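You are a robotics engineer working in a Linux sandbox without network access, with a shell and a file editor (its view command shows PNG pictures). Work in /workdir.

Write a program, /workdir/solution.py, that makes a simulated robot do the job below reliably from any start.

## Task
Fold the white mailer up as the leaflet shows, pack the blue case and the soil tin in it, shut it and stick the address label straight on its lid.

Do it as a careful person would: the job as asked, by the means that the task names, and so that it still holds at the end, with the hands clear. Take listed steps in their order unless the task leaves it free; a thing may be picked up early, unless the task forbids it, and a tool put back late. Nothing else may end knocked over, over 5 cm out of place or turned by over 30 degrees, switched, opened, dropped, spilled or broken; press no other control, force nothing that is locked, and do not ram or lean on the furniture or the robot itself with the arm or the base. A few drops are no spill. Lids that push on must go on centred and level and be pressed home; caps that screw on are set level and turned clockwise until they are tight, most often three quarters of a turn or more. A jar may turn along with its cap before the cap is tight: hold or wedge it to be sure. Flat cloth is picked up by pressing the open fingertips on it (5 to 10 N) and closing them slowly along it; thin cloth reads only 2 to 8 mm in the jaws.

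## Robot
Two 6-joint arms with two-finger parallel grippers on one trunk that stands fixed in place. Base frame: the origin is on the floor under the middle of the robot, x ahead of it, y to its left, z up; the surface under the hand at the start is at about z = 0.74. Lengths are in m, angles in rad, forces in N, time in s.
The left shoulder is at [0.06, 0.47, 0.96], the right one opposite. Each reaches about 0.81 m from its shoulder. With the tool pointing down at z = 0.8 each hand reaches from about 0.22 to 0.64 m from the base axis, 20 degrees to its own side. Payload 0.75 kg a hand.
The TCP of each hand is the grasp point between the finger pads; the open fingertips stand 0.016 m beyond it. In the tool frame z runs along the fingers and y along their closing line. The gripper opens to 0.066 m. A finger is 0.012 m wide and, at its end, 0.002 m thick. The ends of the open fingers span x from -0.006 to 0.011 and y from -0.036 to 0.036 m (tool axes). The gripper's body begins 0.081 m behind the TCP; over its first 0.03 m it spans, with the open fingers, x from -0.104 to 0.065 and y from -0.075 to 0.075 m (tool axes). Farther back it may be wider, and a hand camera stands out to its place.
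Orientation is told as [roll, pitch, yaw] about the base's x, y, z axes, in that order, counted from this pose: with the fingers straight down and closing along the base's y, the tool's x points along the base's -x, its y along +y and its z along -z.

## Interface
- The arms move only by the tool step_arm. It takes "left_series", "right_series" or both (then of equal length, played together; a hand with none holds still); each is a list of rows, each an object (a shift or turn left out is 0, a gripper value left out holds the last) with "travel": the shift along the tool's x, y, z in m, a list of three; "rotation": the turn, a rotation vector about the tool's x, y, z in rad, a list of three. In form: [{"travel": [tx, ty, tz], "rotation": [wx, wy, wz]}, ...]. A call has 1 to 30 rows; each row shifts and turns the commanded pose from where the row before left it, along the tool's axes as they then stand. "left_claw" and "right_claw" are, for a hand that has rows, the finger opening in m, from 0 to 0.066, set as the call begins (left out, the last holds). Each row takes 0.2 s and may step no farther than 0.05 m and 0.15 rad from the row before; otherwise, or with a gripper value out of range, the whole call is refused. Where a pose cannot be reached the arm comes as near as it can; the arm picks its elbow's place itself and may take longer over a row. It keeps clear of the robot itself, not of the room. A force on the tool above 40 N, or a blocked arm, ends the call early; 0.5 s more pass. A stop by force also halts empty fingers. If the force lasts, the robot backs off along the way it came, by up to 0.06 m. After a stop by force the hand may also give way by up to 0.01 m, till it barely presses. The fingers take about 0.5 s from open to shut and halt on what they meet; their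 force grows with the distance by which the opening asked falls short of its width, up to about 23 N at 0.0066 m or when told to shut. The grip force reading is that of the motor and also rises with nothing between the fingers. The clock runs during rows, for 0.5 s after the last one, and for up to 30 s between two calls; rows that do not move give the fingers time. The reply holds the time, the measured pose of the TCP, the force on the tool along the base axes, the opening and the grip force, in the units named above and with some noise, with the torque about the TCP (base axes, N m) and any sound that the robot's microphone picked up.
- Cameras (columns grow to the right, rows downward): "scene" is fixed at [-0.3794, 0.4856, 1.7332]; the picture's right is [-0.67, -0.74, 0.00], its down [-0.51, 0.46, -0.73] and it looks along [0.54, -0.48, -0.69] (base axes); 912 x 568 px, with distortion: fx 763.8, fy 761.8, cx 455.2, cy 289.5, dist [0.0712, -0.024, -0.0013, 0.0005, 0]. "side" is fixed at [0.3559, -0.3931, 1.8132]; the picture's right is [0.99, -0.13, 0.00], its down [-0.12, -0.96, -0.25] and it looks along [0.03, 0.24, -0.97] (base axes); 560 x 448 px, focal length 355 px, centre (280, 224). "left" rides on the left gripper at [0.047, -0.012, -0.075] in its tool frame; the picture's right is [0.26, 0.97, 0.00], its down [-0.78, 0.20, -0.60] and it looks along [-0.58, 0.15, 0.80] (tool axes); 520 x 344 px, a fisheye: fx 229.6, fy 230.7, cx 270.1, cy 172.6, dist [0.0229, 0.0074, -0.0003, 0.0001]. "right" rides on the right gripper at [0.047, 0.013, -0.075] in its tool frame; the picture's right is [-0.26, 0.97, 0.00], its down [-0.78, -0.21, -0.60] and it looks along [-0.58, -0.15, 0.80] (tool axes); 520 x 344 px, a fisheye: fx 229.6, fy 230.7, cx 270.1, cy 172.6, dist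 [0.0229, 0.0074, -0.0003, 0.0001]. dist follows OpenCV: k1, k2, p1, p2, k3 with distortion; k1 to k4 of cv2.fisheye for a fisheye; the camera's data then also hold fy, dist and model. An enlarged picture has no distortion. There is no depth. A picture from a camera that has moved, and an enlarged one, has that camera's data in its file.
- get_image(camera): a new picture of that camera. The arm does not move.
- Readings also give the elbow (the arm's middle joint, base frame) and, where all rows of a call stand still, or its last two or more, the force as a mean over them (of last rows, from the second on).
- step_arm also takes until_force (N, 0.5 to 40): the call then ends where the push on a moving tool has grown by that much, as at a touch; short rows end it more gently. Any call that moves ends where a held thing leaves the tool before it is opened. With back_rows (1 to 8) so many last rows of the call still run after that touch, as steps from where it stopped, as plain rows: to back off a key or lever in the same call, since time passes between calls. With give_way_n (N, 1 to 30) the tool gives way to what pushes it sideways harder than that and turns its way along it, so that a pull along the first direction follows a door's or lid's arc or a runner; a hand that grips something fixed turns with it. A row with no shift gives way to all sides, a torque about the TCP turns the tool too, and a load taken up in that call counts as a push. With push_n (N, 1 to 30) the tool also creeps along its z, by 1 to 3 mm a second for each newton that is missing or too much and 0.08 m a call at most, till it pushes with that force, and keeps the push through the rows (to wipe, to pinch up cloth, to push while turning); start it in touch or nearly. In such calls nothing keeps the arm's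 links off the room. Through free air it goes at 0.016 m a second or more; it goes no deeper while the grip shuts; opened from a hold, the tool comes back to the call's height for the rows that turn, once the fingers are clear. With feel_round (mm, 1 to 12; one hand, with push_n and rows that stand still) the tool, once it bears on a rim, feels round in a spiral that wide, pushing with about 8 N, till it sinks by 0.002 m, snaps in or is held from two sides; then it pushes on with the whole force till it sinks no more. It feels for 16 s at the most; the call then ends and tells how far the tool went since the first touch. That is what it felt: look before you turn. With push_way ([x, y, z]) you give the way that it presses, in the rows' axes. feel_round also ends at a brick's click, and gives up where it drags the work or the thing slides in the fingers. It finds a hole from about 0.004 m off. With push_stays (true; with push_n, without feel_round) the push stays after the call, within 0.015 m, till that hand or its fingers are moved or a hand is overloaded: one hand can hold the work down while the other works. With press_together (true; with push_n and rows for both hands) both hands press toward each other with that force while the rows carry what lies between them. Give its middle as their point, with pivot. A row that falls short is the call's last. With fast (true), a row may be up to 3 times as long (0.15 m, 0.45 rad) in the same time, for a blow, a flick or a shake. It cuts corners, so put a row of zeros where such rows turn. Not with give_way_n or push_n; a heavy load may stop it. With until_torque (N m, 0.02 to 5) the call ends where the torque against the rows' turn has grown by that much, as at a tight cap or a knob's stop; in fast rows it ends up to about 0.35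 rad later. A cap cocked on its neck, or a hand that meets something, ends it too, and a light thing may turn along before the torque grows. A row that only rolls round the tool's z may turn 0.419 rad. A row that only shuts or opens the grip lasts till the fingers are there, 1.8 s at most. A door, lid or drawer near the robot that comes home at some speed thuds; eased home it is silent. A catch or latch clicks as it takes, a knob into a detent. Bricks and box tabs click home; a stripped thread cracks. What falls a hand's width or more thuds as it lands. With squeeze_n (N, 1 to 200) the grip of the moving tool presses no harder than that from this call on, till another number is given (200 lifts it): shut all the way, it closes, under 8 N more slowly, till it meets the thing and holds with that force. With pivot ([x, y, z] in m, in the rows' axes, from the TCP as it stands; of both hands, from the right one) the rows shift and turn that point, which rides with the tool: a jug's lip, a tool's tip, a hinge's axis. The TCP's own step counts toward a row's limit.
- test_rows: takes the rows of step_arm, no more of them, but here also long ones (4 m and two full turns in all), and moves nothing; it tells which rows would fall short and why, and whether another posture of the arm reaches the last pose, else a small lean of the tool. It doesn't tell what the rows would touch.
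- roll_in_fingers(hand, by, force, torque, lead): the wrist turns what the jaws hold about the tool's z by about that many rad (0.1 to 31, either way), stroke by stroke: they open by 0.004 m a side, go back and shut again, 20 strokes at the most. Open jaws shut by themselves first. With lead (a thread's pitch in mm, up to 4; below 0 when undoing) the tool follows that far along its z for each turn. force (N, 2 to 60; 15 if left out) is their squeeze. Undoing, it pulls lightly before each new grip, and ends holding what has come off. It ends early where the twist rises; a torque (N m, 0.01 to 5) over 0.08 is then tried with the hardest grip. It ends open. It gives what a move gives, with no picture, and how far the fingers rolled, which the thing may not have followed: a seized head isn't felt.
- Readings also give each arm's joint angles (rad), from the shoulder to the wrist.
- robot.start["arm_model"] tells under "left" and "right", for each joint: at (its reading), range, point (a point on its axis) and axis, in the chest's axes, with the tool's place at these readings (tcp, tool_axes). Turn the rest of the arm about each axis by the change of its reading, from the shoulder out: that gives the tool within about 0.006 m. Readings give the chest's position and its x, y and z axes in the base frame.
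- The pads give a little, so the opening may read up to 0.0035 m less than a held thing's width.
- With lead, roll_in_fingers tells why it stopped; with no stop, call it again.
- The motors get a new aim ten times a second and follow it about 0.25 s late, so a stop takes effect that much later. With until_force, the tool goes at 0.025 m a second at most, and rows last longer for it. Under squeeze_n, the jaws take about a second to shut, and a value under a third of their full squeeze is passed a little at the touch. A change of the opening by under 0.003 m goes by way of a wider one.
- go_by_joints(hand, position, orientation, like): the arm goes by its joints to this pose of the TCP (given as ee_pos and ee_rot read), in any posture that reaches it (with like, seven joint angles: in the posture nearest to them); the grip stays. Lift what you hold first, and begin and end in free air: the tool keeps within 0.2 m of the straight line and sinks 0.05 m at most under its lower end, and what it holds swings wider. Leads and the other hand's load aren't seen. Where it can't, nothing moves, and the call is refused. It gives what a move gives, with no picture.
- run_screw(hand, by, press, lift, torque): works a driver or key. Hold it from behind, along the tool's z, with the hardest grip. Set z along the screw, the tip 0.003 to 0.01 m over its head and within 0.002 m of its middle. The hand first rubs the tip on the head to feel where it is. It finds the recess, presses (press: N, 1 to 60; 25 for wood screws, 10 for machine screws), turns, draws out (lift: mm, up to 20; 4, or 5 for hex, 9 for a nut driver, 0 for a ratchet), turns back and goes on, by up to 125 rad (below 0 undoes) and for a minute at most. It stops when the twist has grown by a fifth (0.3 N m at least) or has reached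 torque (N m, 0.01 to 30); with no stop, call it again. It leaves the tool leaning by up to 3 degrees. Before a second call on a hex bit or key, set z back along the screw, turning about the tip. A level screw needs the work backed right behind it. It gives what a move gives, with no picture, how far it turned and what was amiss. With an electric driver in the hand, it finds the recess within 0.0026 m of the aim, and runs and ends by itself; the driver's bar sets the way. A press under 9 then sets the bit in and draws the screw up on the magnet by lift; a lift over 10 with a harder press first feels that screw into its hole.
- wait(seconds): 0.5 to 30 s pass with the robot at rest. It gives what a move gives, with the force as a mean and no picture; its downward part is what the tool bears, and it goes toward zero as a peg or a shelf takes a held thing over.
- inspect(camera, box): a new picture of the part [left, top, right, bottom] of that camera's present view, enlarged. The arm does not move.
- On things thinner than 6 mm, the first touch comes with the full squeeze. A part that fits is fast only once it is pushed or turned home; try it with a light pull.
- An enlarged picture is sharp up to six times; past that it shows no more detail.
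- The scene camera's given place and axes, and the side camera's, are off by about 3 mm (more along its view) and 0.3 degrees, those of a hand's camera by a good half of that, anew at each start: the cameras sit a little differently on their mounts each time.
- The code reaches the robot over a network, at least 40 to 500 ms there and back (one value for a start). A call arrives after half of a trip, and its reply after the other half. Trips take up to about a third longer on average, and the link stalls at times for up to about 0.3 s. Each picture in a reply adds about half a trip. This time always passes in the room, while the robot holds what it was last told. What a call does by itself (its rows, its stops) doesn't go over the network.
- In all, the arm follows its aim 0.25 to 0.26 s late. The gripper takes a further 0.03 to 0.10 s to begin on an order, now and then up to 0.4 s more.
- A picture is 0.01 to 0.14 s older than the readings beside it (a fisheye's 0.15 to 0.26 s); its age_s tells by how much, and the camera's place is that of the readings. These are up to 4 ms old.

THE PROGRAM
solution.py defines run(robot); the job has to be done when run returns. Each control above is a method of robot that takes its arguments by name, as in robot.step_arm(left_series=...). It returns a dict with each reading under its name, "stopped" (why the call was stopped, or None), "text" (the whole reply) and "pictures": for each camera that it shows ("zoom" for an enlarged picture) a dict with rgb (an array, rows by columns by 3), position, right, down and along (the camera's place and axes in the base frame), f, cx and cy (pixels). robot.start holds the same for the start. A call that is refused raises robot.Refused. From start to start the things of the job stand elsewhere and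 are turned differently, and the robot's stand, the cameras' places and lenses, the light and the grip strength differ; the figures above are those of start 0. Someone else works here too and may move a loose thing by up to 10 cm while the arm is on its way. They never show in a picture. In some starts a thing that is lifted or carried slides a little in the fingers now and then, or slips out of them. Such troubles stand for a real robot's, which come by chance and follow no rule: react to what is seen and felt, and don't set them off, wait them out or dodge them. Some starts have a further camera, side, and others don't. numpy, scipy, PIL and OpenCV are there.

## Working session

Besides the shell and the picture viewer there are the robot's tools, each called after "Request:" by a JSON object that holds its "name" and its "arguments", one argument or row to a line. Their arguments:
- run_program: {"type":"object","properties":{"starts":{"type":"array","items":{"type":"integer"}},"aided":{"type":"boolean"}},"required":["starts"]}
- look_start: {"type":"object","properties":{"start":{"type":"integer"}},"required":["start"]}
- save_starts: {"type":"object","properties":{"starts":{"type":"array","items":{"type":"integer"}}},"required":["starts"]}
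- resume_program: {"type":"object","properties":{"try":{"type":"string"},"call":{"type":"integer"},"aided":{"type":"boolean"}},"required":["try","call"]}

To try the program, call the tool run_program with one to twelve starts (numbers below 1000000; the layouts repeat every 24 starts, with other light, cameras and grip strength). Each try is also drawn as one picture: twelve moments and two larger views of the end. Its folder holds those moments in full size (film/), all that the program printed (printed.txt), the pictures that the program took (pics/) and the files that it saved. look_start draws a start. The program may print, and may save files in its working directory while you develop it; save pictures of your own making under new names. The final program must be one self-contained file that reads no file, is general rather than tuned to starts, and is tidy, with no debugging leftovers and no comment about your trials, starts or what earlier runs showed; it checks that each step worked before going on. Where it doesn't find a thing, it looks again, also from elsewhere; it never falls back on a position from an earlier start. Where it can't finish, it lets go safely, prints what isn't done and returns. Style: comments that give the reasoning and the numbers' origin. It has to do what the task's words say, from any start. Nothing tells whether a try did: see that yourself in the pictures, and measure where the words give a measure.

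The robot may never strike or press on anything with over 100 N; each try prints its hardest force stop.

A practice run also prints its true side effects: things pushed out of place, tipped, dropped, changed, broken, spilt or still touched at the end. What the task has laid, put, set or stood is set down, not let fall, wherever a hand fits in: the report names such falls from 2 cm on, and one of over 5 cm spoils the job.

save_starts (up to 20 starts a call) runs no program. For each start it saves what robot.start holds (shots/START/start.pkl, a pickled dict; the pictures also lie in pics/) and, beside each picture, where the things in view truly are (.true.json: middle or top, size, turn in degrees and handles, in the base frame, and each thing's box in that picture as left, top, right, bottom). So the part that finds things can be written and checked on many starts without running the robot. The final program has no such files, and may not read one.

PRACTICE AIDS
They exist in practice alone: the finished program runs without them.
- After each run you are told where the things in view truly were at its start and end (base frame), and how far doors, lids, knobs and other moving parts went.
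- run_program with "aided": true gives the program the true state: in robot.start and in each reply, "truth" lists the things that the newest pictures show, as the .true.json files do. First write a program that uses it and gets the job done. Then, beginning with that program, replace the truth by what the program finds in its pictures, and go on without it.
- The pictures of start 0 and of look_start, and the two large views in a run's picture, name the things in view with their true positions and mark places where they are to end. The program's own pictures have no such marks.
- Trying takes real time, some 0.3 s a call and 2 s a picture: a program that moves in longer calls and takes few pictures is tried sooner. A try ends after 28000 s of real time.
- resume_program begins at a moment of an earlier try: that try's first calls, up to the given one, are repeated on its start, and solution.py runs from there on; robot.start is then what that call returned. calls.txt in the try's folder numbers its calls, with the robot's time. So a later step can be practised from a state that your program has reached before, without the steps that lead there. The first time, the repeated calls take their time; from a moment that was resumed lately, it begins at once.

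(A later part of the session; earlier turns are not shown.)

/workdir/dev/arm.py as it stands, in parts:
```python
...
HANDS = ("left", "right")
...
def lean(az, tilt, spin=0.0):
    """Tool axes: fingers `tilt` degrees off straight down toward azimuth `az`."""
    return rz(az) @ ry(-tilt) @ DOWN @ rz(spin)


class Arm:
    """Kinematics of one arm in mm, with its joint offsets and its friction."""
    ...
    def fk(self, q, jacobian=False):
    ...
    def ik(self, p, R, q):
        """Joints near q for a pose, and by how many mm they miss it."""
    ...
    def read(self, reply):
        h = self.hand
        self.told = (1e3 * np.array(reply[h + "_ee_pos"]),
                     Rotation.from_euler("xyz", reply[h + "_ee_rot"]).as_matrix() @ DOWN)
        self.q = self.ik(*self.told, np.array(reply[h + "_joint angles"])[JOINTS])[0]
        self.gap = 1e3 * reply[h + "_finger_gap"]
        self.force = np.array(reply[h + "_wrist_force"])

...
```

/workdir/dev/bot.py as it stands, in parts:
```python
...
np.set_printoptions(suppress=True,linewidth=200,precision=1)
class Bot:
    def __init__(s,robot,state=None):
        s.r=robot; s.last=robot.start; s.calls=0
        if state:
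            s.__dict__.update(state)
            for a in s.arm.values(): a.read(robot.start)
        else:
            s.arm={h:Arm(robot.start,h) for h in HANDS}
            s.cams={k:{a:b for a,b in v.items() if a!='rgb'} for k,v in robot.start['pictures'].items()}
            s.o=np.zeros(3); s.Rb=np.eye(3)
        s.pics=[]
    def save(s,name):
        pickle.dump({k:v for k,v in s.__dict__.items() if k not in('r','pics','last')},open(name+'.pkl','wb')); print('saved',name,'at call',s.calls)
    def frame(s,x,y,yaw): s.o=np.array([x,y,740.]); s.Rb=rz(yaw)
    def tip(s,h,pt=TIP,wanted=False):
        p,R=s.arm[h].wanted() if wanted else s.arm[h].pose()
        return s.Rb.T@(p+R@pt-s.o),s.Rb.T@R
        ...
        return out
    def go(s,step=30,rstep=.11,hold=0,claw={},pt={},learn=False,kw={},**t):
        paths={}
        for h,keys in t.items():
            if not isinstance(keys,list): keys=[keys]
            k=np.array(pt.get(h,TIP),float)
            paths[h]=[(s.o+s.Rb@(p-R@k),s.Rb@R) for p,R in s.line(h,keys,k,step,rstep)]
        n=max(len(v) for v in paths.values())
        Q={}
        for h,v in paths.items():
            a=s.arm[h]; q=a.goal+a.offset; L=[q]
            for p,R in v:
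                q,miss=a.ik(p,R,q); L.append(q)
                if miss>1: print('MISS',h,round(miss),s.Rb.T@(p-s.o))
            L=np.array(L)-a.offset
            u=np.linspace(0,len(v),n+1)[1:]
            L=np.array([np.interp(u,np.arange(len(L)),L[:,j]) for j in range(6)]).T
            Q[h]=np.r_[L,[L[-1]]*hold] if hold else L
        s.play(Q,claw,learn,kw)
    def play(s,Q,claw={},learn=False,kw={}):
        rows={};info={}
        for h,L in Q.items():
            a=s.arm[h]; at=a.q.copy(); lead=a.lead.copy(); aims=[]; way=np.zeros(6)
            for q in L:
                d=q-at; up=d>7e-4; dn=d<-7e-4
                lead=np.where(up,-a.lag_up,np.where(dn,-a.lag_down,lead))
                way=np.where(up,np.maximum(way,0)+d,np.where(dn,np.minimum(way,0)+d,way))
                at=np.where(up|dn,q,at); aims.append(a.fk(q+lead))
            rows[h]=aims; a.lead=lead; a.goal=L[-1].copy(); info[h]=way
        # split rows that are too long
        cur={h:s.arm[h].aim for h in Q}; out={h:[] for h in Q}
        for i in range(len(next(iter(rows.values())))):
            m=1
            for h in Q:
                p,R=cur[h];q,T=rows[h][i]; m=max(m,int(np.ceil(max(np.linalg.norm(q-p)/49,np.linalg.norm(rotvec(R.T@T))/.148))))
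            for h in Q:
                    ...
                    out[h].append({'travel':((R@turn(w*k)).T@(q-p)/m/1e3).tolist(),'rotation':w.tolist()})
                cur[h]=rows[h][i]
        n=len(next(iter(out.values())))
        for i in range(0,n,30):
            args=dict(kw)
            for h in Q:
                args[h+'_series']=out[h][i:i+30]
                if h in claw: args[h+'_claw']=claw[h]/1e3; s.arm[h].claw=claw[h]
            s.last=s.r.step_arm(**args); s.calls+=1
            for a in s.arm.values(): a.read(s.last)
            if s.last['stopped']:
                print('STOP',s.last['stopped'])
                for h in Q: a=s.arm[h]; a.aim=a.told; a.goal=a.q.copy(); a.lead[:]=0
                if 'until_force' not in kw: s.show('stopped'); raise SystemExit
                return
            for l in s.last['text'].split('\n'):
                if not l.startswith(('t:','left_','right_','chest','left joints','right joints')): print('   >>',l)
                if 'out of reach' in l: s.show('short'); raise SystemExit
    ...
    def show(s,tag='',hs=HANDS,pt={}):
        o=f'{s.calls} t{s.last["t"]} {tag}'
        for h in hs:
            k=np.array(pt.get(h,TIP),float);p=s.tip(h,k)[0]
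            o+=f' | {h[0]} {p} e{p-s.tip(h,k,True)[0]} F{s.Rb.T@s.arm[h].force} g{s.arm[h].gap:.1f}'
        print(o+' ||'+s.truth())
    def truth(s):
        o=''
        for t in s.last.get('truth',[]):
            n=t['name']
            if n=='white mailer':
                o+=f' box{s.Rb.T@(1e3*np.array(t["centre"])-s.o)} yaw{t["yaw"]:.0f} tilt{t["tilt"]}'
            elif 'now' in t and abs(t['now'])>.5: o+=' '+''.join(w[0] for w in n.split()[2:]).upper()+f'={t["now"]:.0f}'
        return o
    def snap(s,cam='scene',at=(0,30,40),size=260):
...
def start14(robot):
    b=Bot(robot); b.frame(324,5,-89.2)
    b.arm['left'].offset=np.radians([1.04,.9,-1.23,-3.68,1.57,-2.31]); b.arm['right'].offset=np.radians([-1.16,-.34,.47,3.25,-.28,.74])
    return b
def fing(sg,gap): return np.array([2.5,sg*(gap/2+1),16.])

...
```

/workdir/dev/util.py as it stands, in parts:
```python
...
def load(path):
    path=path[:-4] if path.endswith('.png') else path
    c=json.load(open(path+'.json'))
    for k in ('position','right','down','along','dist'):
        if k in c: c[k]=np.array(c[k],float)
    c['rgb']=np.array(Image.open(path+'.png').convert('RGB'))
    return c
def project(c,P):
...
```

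Request:
{"name": "run_program", "arguments": {
  "starts": [14],
  "aided": true
}}

```text
start 14: the program ran to its end; ended at 37 s after 22 calls; force stops 0; side effects: post box is still touched; picture: runs/012_start14/film.png
truly, at the start (base frame, m): white mailer middle [0.324, 0.005, 0.741], turned -89.0 degrees; blue case middle [0.468, -0.297, 0.757], turned 19.0 degrees; white mailer inside top [0.328, 0.005, 0.743], turned -89.0 degrees; soil tin middle [0.494, -0.37, 0.757], turned 19.0 degrees; address label middle [0.312, 0.359, 0.815], turned -76.0 degrees; white mailer left outer wall middle [0.322, 0.127, 0.741], turned to -0.0 degrees (shut 90.0, open 0.0); white mailer left back ear middle [0.409, 0.122, 0.741], turned to 0.0 degrees (shut 90.0, open 0.0); white mailer back wall middle [0.412, 0.006, 0.741], turned to -0.0 degrees (shut 90.0, open 0.0); white mailer left wall top middle [0.322, 0.16, 0.741], turned to 0.0 degrees (shut 90.0, open 0.0); white mailer left front ear middle [0.235, 0.12, 0.741], turned to -0.0 degrees (shut 90.0, open 0.0); white mailer front wall middle [0.236, 0.003, 0.741], turned to 0.0 degrees (shut 90.0, open 0.0); white mailer left inner wall middle [0.321, 0.191, 0.741], turned to 0.0 degrees (shut 90.0, open 0.0); white mailer left lid wing middle [0.498, 0.111, 0.741], turned to 0.0 degrees (shut 90.0, open 0.0); white mailer lid middle [0.498, 0.007, 0.741], turned to -0.0 degrees (shut 90.0, open 0.0); white mailer right outer wall middle [0.325, -0.118, 0.741], turned to -0.0 degrees (shut 90.0, open 0.0); white mailer right back ear middle [0.412, -0.11, 0.741], turned to 0.0 degrees (shut 90.0, open 0.0)
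truly, at the end (base frame, m): white mailer middle [0.324, 0.004, 0.741], turned -89.0 degrees; blue case middle [0.468, -0.297, 0.757], turned 19.0 degrees; white mailer inside top [0.328, 0.004, 0.743], turned -89.0 degrees; soil tin middle [0.494, -0.37, 0.757], turned 19.0 degrees; address label middle [0.312, 0.359, 0.815], turned -76.0 degrees; white mailer right back ear middle [0.413, -0.111, 0.742], turned to 1.2 degrees (shut 90.0, open 0.0); white mailer left outer wall middle [0.323, 0.126, 0.741], turned to 0.0 degrees (shut 90.0, open 0.0); white mailer back wall middle [0.413, 0.005, 0.741], turned to 0.0 degrees (shut 90.0, open 0.0); white mailer right outer wall middle [0.326, -0.119, 0.742], turned to 0.0 degrees (shut 90.0, open 0.0); white mailer right lid wing middle [0.502, -0.097, 0.742], turned to -0.0 degrees (shut 90.0, open 0.0); white mailer left back ear middle [0.409, 0.121, 0.741], turned to 0.0 degrees (shut 90.0, open 0.0); white mailer right wall top middle [0.327, -0.151, 0.742], turned to -0.0 degrees (shut 90.0, open 0.0); white mailer left wall top middle [0.322, 0.159, 0.742], turned to -0.0 degrees (shut 90.0, open 0.0); white mailer right inner wall middle [0.327, -0.183, 0.742], turned to -0.0 degrees (shut 90.0, open 0.0); white mailer front wall middle [0.237, 0.002, 0.742], turned to 0.0 degrees (shut 90.0, open 0.0); white mailer left front ear middle [0.236, 0.118, 0.742], turned to 0.0 degrees (shut 90.0, open 0.0)
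truly, parts that move: white mailer left outer wall turns from 90 (shut) to 0 (open) degrees: -0 at the start, -0 to -0 on the way, 0 at the end; white mailer left back ear turns from 90 (shut) to 0 (open) degrees: 0 at the start, 0 to 0 on the way, 0 at the end; white mailer back wall turns from 90 (shut) to 0 (open) degrees: -0 at the start, -0 to -0 on the way, 0 at the end; white mailer left wall top turns from 90 (shut) to 0 (open) degrees: 0 at the start, 0 to 0 on the way, -0 at the end; white mailer left front ear turns from 90 (shut) to 0 (open) degrees: -0 at the start, -0 to -0 on the way, 0 at the end; white mailer front wall turns from 90 (shut) to 0 (open) degrees: 0 at the start, 0 to 0 on the way, 0 at the end; white mailer left inner wall turns from 90 (shut) to 0 (open) degrees: 0 at the start, 0 to 0 on the way, 0 at the end; white mailer left lid wing turns from 90 (shut) to 0 (open) degrees: 0 at the start, 0 to 0 on the way, 0 at the end
3 t5.7  | l [-49.2  20.8   4.9] e[0.8 0.8 2.9] F[-1.2 -1.5  6.1] g40.0 | r [149.4  86.6   3.3] e[-1.6  1.6  1.5] F[ 1.  -1.9  1.8] g40.0 || box[ 1. -0.  1.] yaw-89 tilt0
saved s1 at call 3
4 t6.7 in | r [147.8  88.2   1.8] e[ 3.8  3.2 -0.2] F[ 3.6 -0.9  2.1] g40.3 || box[ 1. -0.  1.] yaw-89 tilt0
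5 t8.0 up | r [141.1  83.5   8.9] e[-0.9 -1.5 -3.1] F[ 1.2  0.7 -2. ] g40.0 || box[ 1. -0.  1.] yaw-89 tilt0 RBE=1
6 t9.1 under | r [136.3  87.4  11.3] e[ 0.3  2.4 -0.7] F[ 1.7 -1.3  0.7] g40.0 || box[ 1. -0.  1.] yaw-89 tilt0 RBE=1
7 t10.3 under | r [125.5  87.2  11.5] e[ 0.5  2.2 -0.5] F[ 1.7 -2.6  1.6] g40.0 || box[ 1. -0.  1.] yaw-89 tilt0 RBE=1
9 t11.5 back | r [153.7  85.2  10.4] e[-1.3  0.2 -1.6] F[-1.3  2.6 -1.5] g40.0 || box[ 1. -0.  1.] yaw-89 tilt0 RBE=1
10 t12.5 back | r [153.1  87.7   7.5] e[-1.9  2.7  1.5] F[-0.7  0.1  1.5] g0.0 || box[ 1. -0.  1.] yaw-89 tilt0 RBE=1
saved s2 at call 10
11 t14.8 ear | r [109.8  84.2  21.8] e[-0.2 -0.8 -3.2] F[-0.1 -0.5 -2.1] g0.0 || box[ 1. -0.  1.] yaw-89 tilt0 RBE=1
12 t16.0 back | r [143.9  86.2  18.4] e[-1.1  1.2 -1.6] F[-1.1  2.1 -2.6] g0.0 || box[ 1. -0.  1.] yaw-89 tilt0 RBE=1
13 t18.2 ear | r [94.6 85.1 25.2] e[-0.4  0.1  0.2] F[ 1.6 -2.4  1.3] g0.0 || box[ 1. -0.  1.] yaw-89 tilt0 RBE=1
14 t19.5 back | r [129.9  86.9  18.3] e[-0.1  1.9 -1.7] F[-1.7  3.  -1.6] g0.0 || box[ 1. -0.  1.] yaw-89 tilt0 RBE=1
15 t21.9 ear | r [84.7 84.5 23.9] e[-0.3 -0.5 -1.1] F[ 1.7 -2.2  1.6] g0.0 || box[ 1. -0.  1.] yaw-89 tilt0 RBE=1
16 t23.1 back | r [118.9  84.5  18.7] e[-1.1 -0.5 -1.3] F[-0.9  2.4 -2.1] g0.0 || box[ 1. -0.  1.] yaw-89 tilt0 RBE=1
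17 t25.8 ear | r [73.8 84.9 24.3] e[-1.2 -0.1 -0.7] F[ 2.2 -3.4  1. ] g0.0 || box[ 1. -0.  1.] yaw-89 tilt0 RBE=1
18 t27.1 back | r [108.3  83.8  17.2] e[-1.7 -1.2 -2.8] F[-3.1  2.  -2.2] g0.0 || box[ 1. -0.  1.] yaw-89 tilt0 RBE=1
19 t30.1 ear | r [66.2 84.9 23.6] e[ 1.2 -0.1 -1.4] F[ 1.7 -2.9  1.2] g0.0 || box[ 1. -0.  1.] yaw-89 tilt0 RBE=1
20 t31.4 back | r [98.5 85.7 15.3] e[-1.5  0.7 -4.7] F[-2.4  2.1 -2.4] g0.0 || box[ 1. -0.  1.] yaw-89 tilt0 RBE=1
21 t37.0 wait | r [98.5 85.7 15.3] e[-1.5  0.7 -4.7] F[-2.4  2.1 -2.4] g0.0 || box[ 1. -0.  1.] yaw-89 tilt0 RBE=1
```

```bash
cd /workdir; cat > /tmp/a.py <<'EOF'
import sys; sys.path.insert(0,'/workdir/dev')
from arm import *
import pickle
np.set_printoptions(suppress=True,linewidth=200,precision=2)
st,log=pickle.load(open('runs/006_start14/log.pkl','rb'))
_,_,hy=pickle.load(open('runs/007_start14/log.pkl','rb'))
D=[(e['h'],e['cmd'],e['last']) for k,e in enumerate(log) if k not in(8,12,13)]+[('left',c,l) for c,l in hy]
for hh in HANDS:
    E=[];T=[]
    for h,c,l in D:
        if h!=hh: continue
        a=Arm(st,h);a.read(l);qc=a.ik(c[0]*1e3,c[1],a.q)[0];Jm=a.fk(a.q,True)[2]
        E.append(qc-a.q);T.append(Jm.T@np.r_[a.force/1e3,np.array(l[h+'_torque'])/200])
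    E=np.array(E);T=np.array(T)
    for j in range(6): print(hh,j,np.polyfit(E[:,j],T[:,j],1),round(np.corrcoef(E[:,j],T[:,j])[0,1],2),T[:,j].std())
D=np.loadtxt('/workdir/dev/klog.txt')
for j in range(6): print(j,np.polyfit(D[:,j],D[:,6+j],1),np.corrcoef(D[:,j],D[:,6+j])[0,1])
EOF
python3 /tmp/a.py
```

```text
left 0 [-19.99  -0.05] -0.39 0.28839311212811475
left 1 [-9.49  0.13] -0.23 0.37749385024649335
left 2 [-83.58  -0.4 ] -0.8 0.8984501841993502
left 3 [11.41  0.01] 0.33 0.10466861777775187
left 4 [ 2.13 -0.05] 0.02 0.49833878977004353
left 5 [-2.67  0.  ] -0.61 0.024838469421072523
right 0 [ 8.99 -0.18] 0.12 0.32318812356376014
right 1 [6.99 0.15] 0.24 0.26693695038703286
right 2 [-110.52    0.3 ] -0.7 1.0006626145569841
right 3 [-6.28  0.05] -0.2 0.11816677660057001
right 4 [-72.07  -0.24] -0.51 0.5822313934724781
right 5 [-2.61  0.02] -0.55 0.033981120605811356
0 [-9.4  -0.03] -0.12366947271206673
1 [-45.64  -0.25] -0.7155305711301851
2 [-79.13   0.43] -0.8536133250923424
3 [ 4.21 -0.07] 0.17447278273743194
4 [-45.34  -0.07] -0.39738067975255476
5 [-2.01 -0.02] -0.5519641905205623
```

```bash
cd /workdir
cat > solution.py <<'EOF'
import sys; sys.path.insert(0,'/workdir/dev')
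from bot import *
def run(robot):
    b=start14(robot); R=['right']
    RR=lean(180,35,90); RL=lean(20,15,0)
    lo=fing(1 if RR[2,1]<0 else -1,40); pt={'right':lo}
    b.go(right=((170,85,80),RR),left=((-30,30,60),RL),claw={'right':40,'left':60},learn=True,pt=pt)
    b.go(right=(156,85,12),left=(-30,30,12),step=15,learn=True,pt=pt)
    b.go(right=(152,85,1.0),left=(-30,30,1),step=4,pt=pt); b.show('',pt=pt)
    b.save('s1')
    b.go(right=(138,85,1.5),step=4,pt=pt); b.show('in',R,pt)
    b.go(right=(138,85,6),step=2,pt=pt); b.show('up',R,pt)
    b.go(right=(137,85,14),step=4,pt=pt); b.show('up',R,pt)
    b.go(right=(125,85,14),step=4,pt=pt); b.show('under',R,pt)
    b.go(right=(155,85,12),step=15,pt=pt); b.show('back',R,pt)
    b.go(right=(155,85,6),step=15,claw={'right':0}); b.show('back',R)
    for x in(110,95,85,75,65):
        b.go(right=[(130,85,8),(x,85,25)],step=8); b.show('ear',R)
        b.go(right=(x+35,85,20),step=15); b.show('back',R)
    b.last=robot.wait(seconds=5); b.calls+=1; b.show('wait',R)
    b.snap('side',at=(100,50,20),size=150)
EOF
```

```text
(no output)
```

Request:
{"name": "run_program", "arguments": {
  "starts": [14],
  "aided": true
}}

```text
start 14: the program ran to its end; ended at 38 s after 21 calls; force stops 0; side effects: post box is still touched; picture: runs/013_start14/film.png
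truly, at the start (base frame, m): white mailer middle [0.324, 0.005, 0.741], turned -89.0 degrees; blue case middle [0.468, -0.297, 0.757], turned 19.0 degrees; white mailer inside top [0.328, 0.005, 0.743], turned -89.0 degrees; soil tin middle [0.494, -0.37, 0.757], turned 19.0 degrees; address label middle [0.312, 0.359, 0.815], turned -76.0 degrees; white mailer left outer wall middle [0.322, 0.127, 0.741], turned to -0.0 degrees (shut 90.0, open 0.0); white mailer left back ear middle [0.409, 0.122, 0.741], turned to 0.0 degrees (shut 90.0, open 0.0); white mailer back wall middle [0.412, 0.006, 0.741], turned to -0.0 degrees (shut 90.0, open 0.0); white mailer left wall top middle [0.322, 0.16, 0.741], turned to 0.0 degrees (shut 90.0, open 0.0); white mailer left front ear middle [0.235, 0.12, 0.741], turned to -0.0 degrees (shut 90.0, open 0.0); white mailer front wall middle [0.236, 0.003, 0.741], turned to 0.0 degrees (shut 90.0, open 0.0); white mailer left inner wall middle [0.321, 0.191, 0.741], turned to 0.0 degrees (shut 90.0, open 0.0); white mailer left lid wing middle [0.498, 0.111, 0.741], turned to 0.0 degrees (shut 90.0, open 0.0); white mailer lid middle [0.498, 0.007, 0.741], turned to -0.0 degrees (shut 90.0, open 0.0); white mailer right outer wall middle [0.325, -0.118, 0.741], turned to -0.0 degrees (shut 90.0, open 0.0); white mailer right back ear middle [0.412, -0.11, 0.741], turned to 0.0 degrees (shut 90.0, open 0.0)
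truly, at the end (base frame, m): white mailer middle [0.324, 0.004, 0.741], turned -89.0 degrees; blue case middle [0.468, -0.297, 0.757], turned 19.0 degrees; white mailer inside top [0.328, 0.004, 0.743], turned -89.0 degrees; soil tin middle [0.494, -0.37, 0.757], turned 19.0 degrees; address label middle [0.312, 0.359, 0.815], turned -76.0 degrees; white mailer right back ear middle [0.413, -0.111, 0.742], turned to 1.1 degrees (shut 90.0, open 0.0); white mailer back wall middle [0.413, 0.006, 0.741], turned to 0.0 degrees (shut 90.0, open 0.0); white mailer right outer wall middle [0.327, -0.119, 0.741], turned to 0.0 degrees (shut 90.0, open 0.0); white mailer right lid wing middle [0.502, -0.096, 0.742], turned to -0.0 degrees (shut 90.0, open 0.0); white mailer left outer wall middle [0.322, 0.126, 0.742], turned to 0.0 degrees (shut 90.0, open 0.0); white mailer right wall top middle [0.327, -0.151, 0.742], turned to -0.0 degrees (shut 90.0, open 0.0); white mailer left back ear middle [0.409, 0.121, 0.742], turned to 0.0 degrees (shut 90.0, open 0.0); white mailer right inner wall middle [0.328, -0.183, 0.742], turned to -0.0 degrees (shut 90.0, open 0.0); white mailer front wall middle [0.237, 0.002, 0.742], turned to 0.1 degrees (shut 90.0, open 0.0); white mailer left wall top middle [0.321, 0.159, 0.742], turned to -0.0 degrees (shut 90.0, open 0.0); white mailer lid middle [0.499, 0.007, 0.742], turned to -0.0 degrees (shut 90.0, open 0.0)
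truly, parts that move: white mailer left outer wall turns from 90 (shut) to 0 (open) degrees: -0 at the start, -0 to -0 on the way, 0 at the end; white mailer left back ear turns from 90 (shut) to 0 (open) degrees: 0 at the start, 0 to 0 on the way, 0 at the end; white mailer back wall turns from 90 (shut) to 0 (open) degrees: -0 at the start, -0 to -0 on the way, 0 at the end; white mailer left wall top turns from 90 (shut) to 0 (open) degrees: 0 at the start, 0 to 0 on the way, -0 at the end; white mailer left front ear turns from 90 (shut) to 0 (open) degrees: -0 at the start, -0 to -0 on the way, 0 at the end; white mailer front wall turns from 90 (shut) to 0 (open) degrees: 0 at the start, 0 to 0.1 on the way, 0.1 at the end; white mailer left inner wall turns from 90 (shut) to 0 (open) degrees: 0 at the start, 0 to 0 on the way, 0 at the end; white mailer left lid wing turns from 90 (shut) to 0 (open) degrees: 0 at the start, 0 to 0 on the way, 0 at the end
3 t5.8  | l [-27.9  30.9   4.9] e[2.1 0.9 3.9] F[-2.1 -1.2  7.4] g60.1 | r [150.5  86.5   3.1] e[-1.5  1.5  2.1] F[ 1.  -2.   1.9] g40.0 || box[ 1. -0.  1.] yaw-89 tilt0
saved s1 at call 3
4 t7.3 in | r [147.2  92.    1.6] e[9.2 7.  0.1] F[ 6.9 -2.   4. ] g40.6 || box[ 1. -0.  1.] yaw-89 tilt0
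5 t8.5 up | r [147.2  89.8   1.5] e[ 9.2  4.8 -4.5] F[ 3.   2.8 -2.9] g40.6 || box[ 1. -0.  1.] yaw-89 tilt0
6 t9.7 up | r [137.   81.8  10.3] e[ 0.  -3.2 -3.7] F[-1.5  2.5 -2. ] g40.0 || box[ 1. -0.  1.] yaw-89 tilt0 RBE=1
7 t11.2 under | r [125.8  86.5  14.9] e[0.8 1.5 0.9] F[ 1.4 -1.9  1.8] g40.0 || box[ 1. -0.  1.] yaw-89 tilt0 RBE=1
8 t12.4 back | r [154.2  85.1  10.5] e[-0.8  0.1 -1.5] F[-2.3  3.  -1.9] g40.0 || box[ 1. -0.  1.] yaw-89 tilt0 RBE=1
9 t13.4 back | r [153.7  88.3   9.1] e[-1.3  3.3  3.1] F[-0.2  0.6  1.7] g0.0 || box[ 1. -0.  1.] yaw-89 tilt0 RBE=1
10 t15.6 ear | r [111.1  83.2  21. ] e[ 1.1 -1.8 -4. ] F[-0.2 -0.1 -2.3] g0.0 || box[ 1. -0.  1.] yaw-89 tilt0 RBE=1
11 t16.9 back | r [144.7  85.6  17.8] e[-0.3  0.6 -2.2] F[-1.5  2.7 -1.1] g0.0 || box[ 1. -0.  1.] yaw-89 tilt0 RBE=1
12 t19.1 ear | r [95.2 84.9 25.5] e[ 0.2 -0.1  0.5] F[ 1.8 -2.2  1.1] g0.0 || box[ 1. -0.  1.] yaw-89 tilt0 RBE=1
13 t20.3 back | r [130.2  85.9  17.5] e[ 0.2  0.9 -2.5] F[-2.5  2.9 -1.5] g0.0 || box[ 1. -0.  1.] yaw-89 tilt0 RBE=1
14 t22.7 ear | r [84.8 83.9 24.3] e[-0.2 -1.1 -0.7] F[ 2.2 -2.3  0.7] g0.0 || box[ 1. -0.  1.] yaw-89 tilt0 RBE=1
15 t23.9 back | r [119.1  84.1  18.1] e[-0.9 -0.9 -1.9] F[-1.2  2.6 -2.5] g0.0 || box[ 1. -0.  1.] yaw-89 tilt0 RBE=1
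16 t26.6 ear | r [74.4 84.7 25.4] e[-0.6 -0.3  0.4] F[ 2.5 -2.7  1.9] g0.0 || box[ 1. -0.  1.] yaw-89 tilt0 RBE=1
17 t27.8 back | r [109.3  85.   17. ] e[-0.7  0.  -3. ] F[-2.1  2.5 -3.1] g0.0 || box[ 1. -0.  1.] yaw-89 tilt0 RBE=1
18 t30.8 ear | r [65.9 84.3 24.6] e[ 0.9 -0.7 -0.4] F[ 2.5 -3.1  1. ] g0.0 || box[ 1. -0.  1.] yaw-89 tilt0 RBE=1
19 t32.2 back | r [99.9 85.7 14.9] e[-0.1  0.7 -5.1] F[-2.1  2.4 -2.7] g0.0 || box[ 1. -0.  1.] yaw-89 tilt0 RBE=1
20 t37.8 wait | r [99.9 85.7 14.9] e[-0.1  0.7 -5.1] F[-2.1  2.4 -2.7] g0.0 || box[ 1. -0.  1.] yaw-89 tilt0 RBE=1
```

```bash
cd /workdir; cat >> dev/bot.py <<'EOF'
def resume(robot,run,name):
    import glob
    return Bot(robot,pickle.load(open(glob.glob(f'/workdir/runs/{run}_*/{name}.pkl')[0],'rb')))
def handzoom(b,h,pt,half=45):
    c=b.cams[h]; a=b.arm[h]; p,R=Arm(b.st0,h).told
    u=project(c,(p+R@pt)/1e3)
    r=b.r.inspect(camera=h,box=[int(u[0]-half),int(u[1]-half),int(u[0]+half),int(u[1]+half)]); b.calls+=1
    b.add(r['pictures']['zoom']['rgb'][100:420])
EOF
python3 - <<'EOF'
s=open('/workdir/dev/bot.py').read()
s=s.replace("""        s.calls+=1
        im=cv2""","""        s.calls+=1; s.add(im)
    def add(s,im):
        im=cv2""")
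s=s.replace("        s.pics=[]\n","        s.pics=[]; s.st0=pickle.load(open('/workdir/shots/14/start.pkl','rb'))\n").replace("('r','pics','last')","('r','pics','last','st0')")
s=s.replace("f'={t[\"now\"]:.0f}'","f'={t[\"now\"]:.1f}'")
open('/workdir/dev/bot.py','w').write(s)
EOF
cat > solution.py <<'EOF'
from sys import path; path.insert(0,'/workdir/dev')
from bot import *
def run(robot):
    b=resume(robot,'013','s1'); R=['right']
    RR=lean(180,35,90); RL=lean(20,15,0)
    lo=fing(1 if RR[2,1]<0 else -1,40); pt={'right':lo}
    b.go(right=(138,85,1.5),step=4,pt=pt); b.show('in',R,pt)
    handzoom(b,'right',lo)
    for z in(6,7.5,9,10.5,12,14):
        b.go(right=(138,85,z),step=1,pt=pt); b.show('up',R,pt)
        if z<14: handzoom(b,'right',lo)
EOF
```

```text
(no output)
```

Request:
{"name": "resume_program", "arguments": {
  "try": "013_start14",
  "call": 3,
  "aided": true
}}

```text
start 14: the program ran to its end; ended at 16 s after 13 calls; force stops 0; side effects: post box is still touched; picture: runs/014_start14/film.png
truly, at the start (base frame, m): white mailer middle [0.324, 0.005, 0.741], turned -89.0 degrees; blue case middle [0.468, -0.297, 0.757], turned 19.0 degrees; white mailer inside top [0.328, 0.005, 0.743], turned -89.0 degrees; soil tin middle [0.494, -0.37, 0.757], turned 19.0 degrees; address label middle [0.312, 0.359, 0.815], turned -76.0 degrees; white mailer left outer wall middle [0.322, 0.127, 0.741], turned to -0.0 degrees (shut 90.0, open 0.0); white mailer left back ear middle [0.409, 0.122, 0.741], turned to 0.0 degrees (shut 90.0, open 0.0); white mailer back wall middle [0.412, 0.006, 0.741], turned to -0.0 degrees (shut 90.0, open 0.0); white mailer left wall top middle [0.322, 0.16, 0.741], turned to 0.0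 degrees (shut 90.0, open 0.0); white mailer left front ear middle [0.235, 0.12, 0.741], turned to -0.0 degrees (shut 90.0, open 0.0); white mailer front wall middle [0.236, 0.003, 0.741], turned to 0.0 degrees (shut 90.0, open 0.0); white mailer left inner wall middle [0.321, 0.191, 0.741], turned to 0.0 degrees (shut 90.0, open 0.0); white mailer left lid wing middle [0.498, 0.111, 0.741], turned to 0.0 degrees (shut 90.0, open 0.0); white mailer lid middle [0.498, 0.007, 0.741], turned to -0.0 degrees (shut 90.0, open 0.0); white mailer right outer wall middle [0.325, -0.118, 0.741], turned to -0.0 degrees (shut 90.0, open 0.0); white mailer right back ear middle [0.412, -0.11, 0.741], turned to 0.0 degrees (shut 90.0, open 0.0)
truly, at the end (base frame, m): white mailer middle [0.324, 0.004, 0.741], turned -89.0 degrees; blue case middle [0.468, -0.297, 0.757], turned 19.0 degrees; white mailer inside top [0.328, 0.004, 0.743], turned -89.0 degrees; soil tin middle [0.494, -0.37, 0.757], turned 19.0 degrees; address label middle [0.312, 0.359, 0.815], turned -76.0 degrees; white mailer right back ear middle [0.414, -0.11, 0.742], turned to 0.8 degrees (shut 90.0, open 0.0); white mailer back wall middle [0.413, 0.006, 0.741], turned to 0.0 degrees (shut 90.0, open 0.0); white mailer right outer wall middle [0.327, -0.118, 0.741], turned to 0.0 degrees (shut 90.0, open 0.0); white mailer right wall top middle [0.328, -0.151, 0.741], turned to -0.0 degrees (shut 90.0, open 0.0); white mailer left outer wall middle [0.322, 0.127, 0.742], turned to 0.0 degrees (shut 90.0, open 0.0); white mailer right lid wing middle [0.502, -0.095, 0.742], turned to -0.0 degrees (shut 90.0, open 0.0); white mailer left back ear middle [0.409, 0.122, 0.742], turned to 0.0 degrees (shut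 90.0, open 0.0); white mailer right inner wall middle [0.328, -0.183, 0.742], turned to -0.0 degrees (shut 90.0, open 0.0); white mailer front wall middle [0.237, 0.002, 0.742], turned to 0.1 degrees (shut 90.0, open 0.0); white mailer left wall top middle [0.321, 0.159, 0.742], turned to -0.0 degrees (shut 90.0, open 0.0); white mailer left front ear middle [0.235, 0.118, 0.742], turned to 0.0 degrees (shut 90.0, open 0.0)
truly, parts that move: white mailer left outer wall turns from 90 (shut) to 0 (open) degrees: -0 at the start, -0 to -0 on the way, 0 at the end; white mailer left back ear turns from 90 (shut) to 0 (open) degrees: 0 at the start, 0 to 0 on the way, 0 at the end; white mailer back wall turns from 90 (shut) to 0 (open) degrees: -0 at the start, -0 to -0 on the way, 0 at the end; white mailer left wall top turns from 90 (shut) to 0 (open) degrees: 0 at the start, 0 to 0 on the way, -0 at the end; white mailer left front ear turns from 90 (shut) to 0 (open) degrees: -0 at the start, -0 to -0 on the way, 0 at the end; white mailer front wall turns from 90 (shut) to 0 (open) degrees: 0 at the start, 0 to 0.1 on the way, 0.1 at the end; white mailer left inner wall turns from 90 (shut) to 0 (open) degrees: 0 at the start, 0 to 0 on the way, 0 at the end; white mailer left lid wing turns from 90 (shut) to 0 (open) degrees: 0 at the start, 0 to 0 on the way, 0 at the end
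4 t7.3 in | r [146.9  92.4   1.5] e[8.9 7.4 0. ] F[ 6.5 -3.1  3.5] g40.6 || box[ 1. -0.  1.] yaw-89 tilt0
6 t9.2 up | r [146.8  89.7   1.7] e[ 8.8  4.7 -4.3] F[ 3.9  0.4 -2.8] g40.6 || box[ 1. -0.  1.] yaw-89 tilt0
8 t10.4 up | r [147.   89.    1.8] e[ 9.   4.  -5.7] F[ 3.2  3.1 -2.7] g40.8 || box[ 1. -0.  1.] yaw-89 tilt0
10 t11.6 up | r [146.9  88.    2.8] e[ 8.9  3.  -6.2] F[ 2.6  2.3 -2.6] g40.6 || box[ 1. -0.  1.] yaw-89 tilt0
12 t13.0 up | r [145.9  87.1   5.2] e[ 7.9  2.2 -5.3] F[ 0.6  1.1 -2. ] g40.0 || box[ 1. -0.  1.] yaw-89 tilt0 RBE=0.8
14 t14.5 up | r [137.6  81.5   8.6] e[-0.4 -3.5 -3.4] F[-0.6  1.2 -1.4] g40.0 || box[ 1. -0.  1.] yaw-89 tilt0 RBE=0.8
16 t15.9 up | r [140.5  83.    9.3] e[ 2.5 -2.  -4.7] F[-0.5  1.2 -1.9] g40.0 || box[ 1. -0.  1.] yaw-89 tilt0 RBE=0.8
```

View /workdir/snap.png

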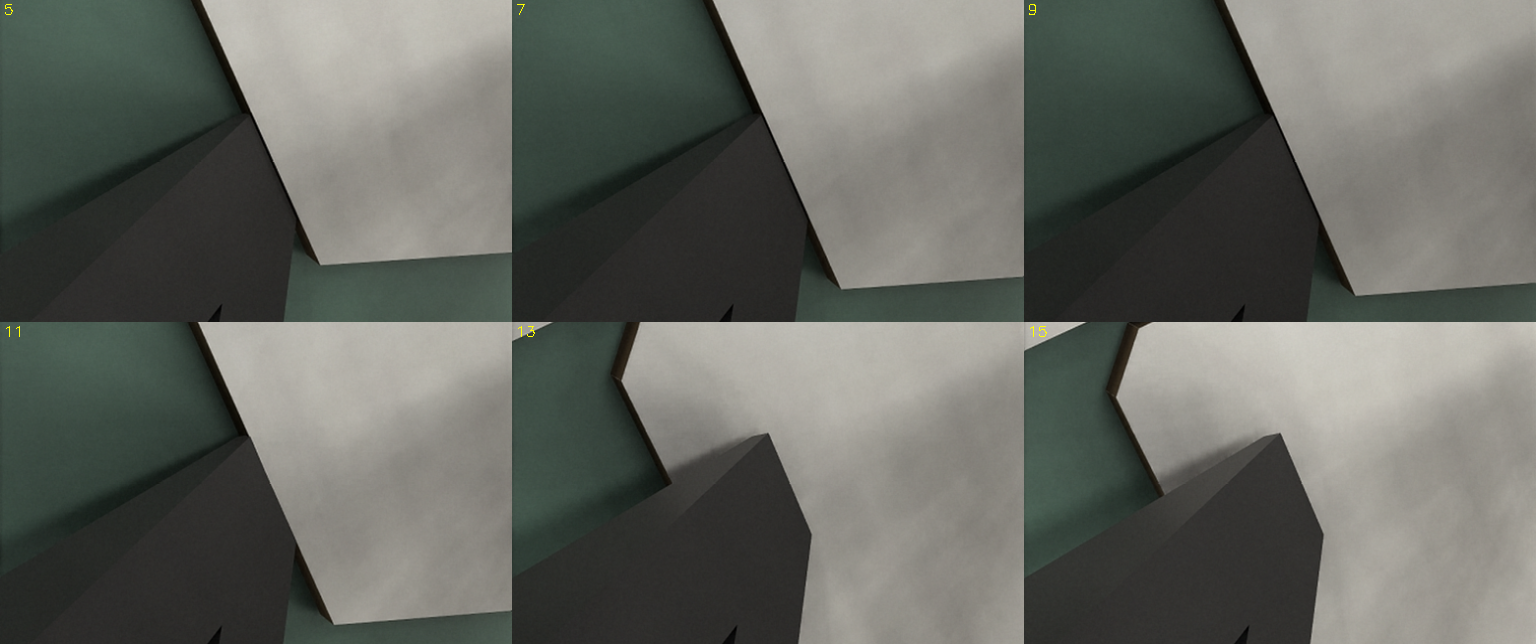

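```bash
cd /workdir; cat > solution.py <<'EOF'
from sys import path; path.insert(0,'/workdir/dev')
from bot import *
def run(robot):
    b=resume(robot,'013','s1'); R=['right']
    b.go(right=[(155,85,30),((230,120,30),lean(135,10,0)),(230,120,3)],claw={'right':0})
    a=b.arm['right']; q0=a.goal.copy(); E=[];T=[]
    Jm=a.fk(q0,True)[2][:3]/1e3
    K=np.array([80,80,80,30,30,30.])
    for F in([0,0,-8],[0,0,-16],[0,0,-24],[10,0,-24],[0,10,-24],[-10,0,-24],[0,-10,-24],[0,0,-24]):
        q=q0+Jm.T@np.array(F)/K
        a.lag_up[:]=0;a.lag_down[:]=0;a.lead[:]=0
        b.play({'right':np.linspace(a.goal,q,4)[1:]})
        e=q-a.q; Jf=a.fk(a.q,True)[2]; t=-Jf.T@np.r_[a.force/1e3,np.array(b.last['right_torque'])/200]
        print(F,a.force,b.last['right_torque'],'e',e*1e3,'tau',np.round(t,2).tolist(),b.tip('right')[0]); E.append(e);T.append(t)
    E=np.array(E);T=np.array(T)
    print([np.polyfit(E[:,j],T[:,j],1) for j in range(6)])
EOF
```

```text
(no output)
```

Request:
{"name": "resume_program", "arguments": {
  "try": "013_start14",
  "call": 3
}}

```text
start 14: the program ran to its end; ended at 12 s after 3 calls; force stops 1, the hardest at 40 N; side effects: post box is still touched; picture: runs/015_start14/film.png
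truly, at the start (base frame, m): white mailer middle [0.324, 0.005, 0.741], turned -89.0 degrees; blue case middle [0.468, -0.297, 0.757], turned 19.0 degrees; white mailer inside top [0.328, 0.005, 0.743], turned -89.0 degrees; soil tin middle [0.494, -0.37, 0.757], turned 19.0 degrees; address label middle [0.312, 0.359, 0.815], turned -76.0 degrees; white mailer left outer wall middle [0.322, 0.127, 0.741], turned to -0.0 degrees (shut 90.0, open 0.0); white mailer left back ear middle [0.409, 0.122, 0.741], turned to 0.0 degrees (shut 90.0, open 0.0); white mailer back wall middle [0.412, 0.006, 0.741], turned to -0.0 degrees (shut 90.0, open 0.0); white mailer left wall top middle [0.322, 0.16, 0.741], turned to 0.0 degrees (shut 90.0, open 0.0); white mailer left front ear middle [0.235, 0.12, 0.741], turned to -0.0 degrees (shut 90.0, open 0.0); white mailer front wall middle [0.236, 0.003, 0.741], turned to 0.0 degrees (shut 90.0, open 0.0); white mailer left inner wall middle [0.321, 0.191, 0.741], turned to 0.0 degrees (shut 90.0, open 0.0); white mailer left lid wing middle [0.498, 0.111, 0.741], turned to 0.0 degrees (shut 90.0, open 0.0); white mailer lid middle [0.498, 0.007, 0.741], turned to -0.0 degrees (shut 90.0, open 0.0); white mailer right outer wall middle [0.325, -0.118, 0.741], turned to -0.0 degrees (shut 90.0, open 0.0); white mailer right back ear middle [0.412, -0.11, 0.741], turned to 0.0 degrees (shut 90.0, open 0.0)
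truly, at the end (base frame, m): white mailer middle [0.324, 0.004, 0.741], turned -89.0 degrees; blue case middle [0.468, -0.297, 0.757], turned 19.0 degrees; white mailer inside top [0.328, 0.004, 0.743], turned -89.0 degrees; soil tin middle [0.494, -0.37, 0.757], turned 19.0 degrees; address label middle [0.312, 0.359, 0.815], turned -76.0 degrees; white mailer back wall middle [0.412, 0.005, 0.741], turned to 0.0 degrees (shut 90.0, open 0.0); white mailer left outer wall middle [0.322, 0.126, 0.742], turned to 0.0 degrees (shut 90.0, open 0.0); white mailer left back ear middle [0.409, 0.121, 0.742], turned to 0.0 degrees (shut 90.0, open 0.0); white mailer right back ear middle [0.413, -0.111, 0.742], turned to 0.0 degrees (shut 90.0, open 0.0); white mailer right inner wall middle [0.327, -0.183, 0.742], turned to -0.0 degrees (shut 90.0, open 0.0); white mailer front wall middle [0.237, 0.002, 0.742], turned to 0.0 degrees (shut 90.0, open 0.0); white mailer left wall top middle [0.322, 0.159, 0.742], turned to -0.0 degrees (shut 90.0, open 0.0); outgoing samples board middle [0.484, -0.342, 0.744], turned 19.0 degrees; white mailer right lid wing middle [0.501, -0.097, 0.742], turned to -0.0 degrees (shut 90.0, open 0.0); white mailer right wall top middle [0.327, -0.151, 0.742], turned to -0.0 degrees (shut 90.0, open 0.0); white mailer left front ear middle [0.236, 0.118, 0.742], turned to 0.0 degrees (shut 90.0, open 0.0)
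truly, parts that move: white mailer left outer wall turns from 90 (shut) to 0 (open) degrees: -0 at the start, -0 to -0 on the way, 0 at the end; white mailer left back ear turns from 90 (shut) to 0 (open) degrees: 0 at the start, 0 to 0 on the way, 0 at the end; white mailer back wall turns from 90 (shut) to 0 (open) degrees: -0 at the start, -0 to -0 on the way, 0 at the end; white mailer left wall top turns from 90 (shut) to 0 (open) degrees: 0 at the start, 0 to 0 on the way, -0 at the end; white mailer left front ear turns from 90 (shut) to 0 (open) degrees: -0 at the start, -0 to -0 on the way, 0 at the end; white mailer front wall turns from 90 (shut) to 0 (open) degrees: 0 at the start, 0 to 0 on the way, 0 at the end; white mailer left inner wall turns from 90 (shut) to 0 (open) degrees: 0 at the start, 0 to 0 on the way, 0 at the end; white mailer left lid wing turns from 90 (shut) to 0 (open) degrees: 0 at the start, 0 to 0 on the way, 0 at the end
[0, 0, -8] [-0.4  1.1 19.1] [0.01, -0.01, 0.06] e [-7.3 44.  24.5 -7.   3.6  1.2] tau [-0.58, 8.83, 4.67, -0.13, 0.66, 0.06] [227.1 116.7   2.1]
STOP stopped in row 3 (right hand): the force on the tool passed its limit at 40 N (the readings are from after the stop); the commanded pose is now the measured one
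6 t11.8 stopped | l [-27.6  31.    5.2] e[2.4 1.  4.2] F[-1.9 -1.   4. ] g60.1 | r [224.9 116.3   2.5] e[0. 0. 0.] F[-0.2  0.4  0.1] g0.0 ||
```

```bash
cd /workdir
python3 - <<'EOF'
s=open('/workdir/dev/bot.py').read()
s=s.replace("learn=False,kw={},**t):\n        paths={}","learn=False,kw={},push={},**t):\n        for h,F in push.items(): s.arm[h].push=s.Rb@np.array(F,float)\n        paths={}")
s=s.replace("aims.append(a.fk(q+lead))","aims.append(a.fk(q+lead+a.fk(q,True)[2][:3].T@getattr(a,'push',np.zeros(3))/1e3/STIFF))")
s=s.replace("class Bot:","STIFF=np.array([80,200,190,20,100,50.])\nclass Bot:")
s=s.replace("""            Jm=a.fk(a.q,True)[2]
""","")
import re
s=re.sub(r"            open\('/workdir/dev/klog.*\n","",s)
open('/workdir/dev/bot.py','w').write(s)
EOF
cat > solution.py <<'EOF'
from sys import path; path.insert(0,'/workdir/dev')
from bot import *
def run(robot):
    b=resume(robot,'013','s1'); R=['right']
    b.go(left=(-28,31,4.8),push={'left':(0,0,-12)},hold=2)
    for tilt,F,st in((35,4,4),(10,4,4),(10,4,15),(35,8,4),(10,8,4),(45,4,15)):
        RR=lean(180,tilt,90)
        lo=fing(1 if RR[2,1]<0 else -1,66); pt={'right':lo}
        b.go(right=[((153,85,12),RR),(151,85,2)],claw={'right':66},pt=pt,step=8,push={'right':(0,0,0)})
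        b.go(right=(147,85,1.3),pt=pt,step=2,push={'right':(-F,0,-1)},hold=1); b.show(f'{tilt} {F} {st}',R,pt)
        b.go(right=(146,85,13),pt=pt,step=st,push={'right':(-F,0,0)}); b.show('up',R,pt)
        e=[t['now'] for t in b.last['truth'] if t['name'].endswith('right back ear')][0]
        b.go(right=[(160,85,14),(160,85,40)],pt=pt,push={'right':(0,0,0)}); b.show('off',R,pt)
        b.go(right=[(138,85,45),(138,85,4),(138,85,14)],pt=pt,step=15)
EOF
```

```text
(no output)
```

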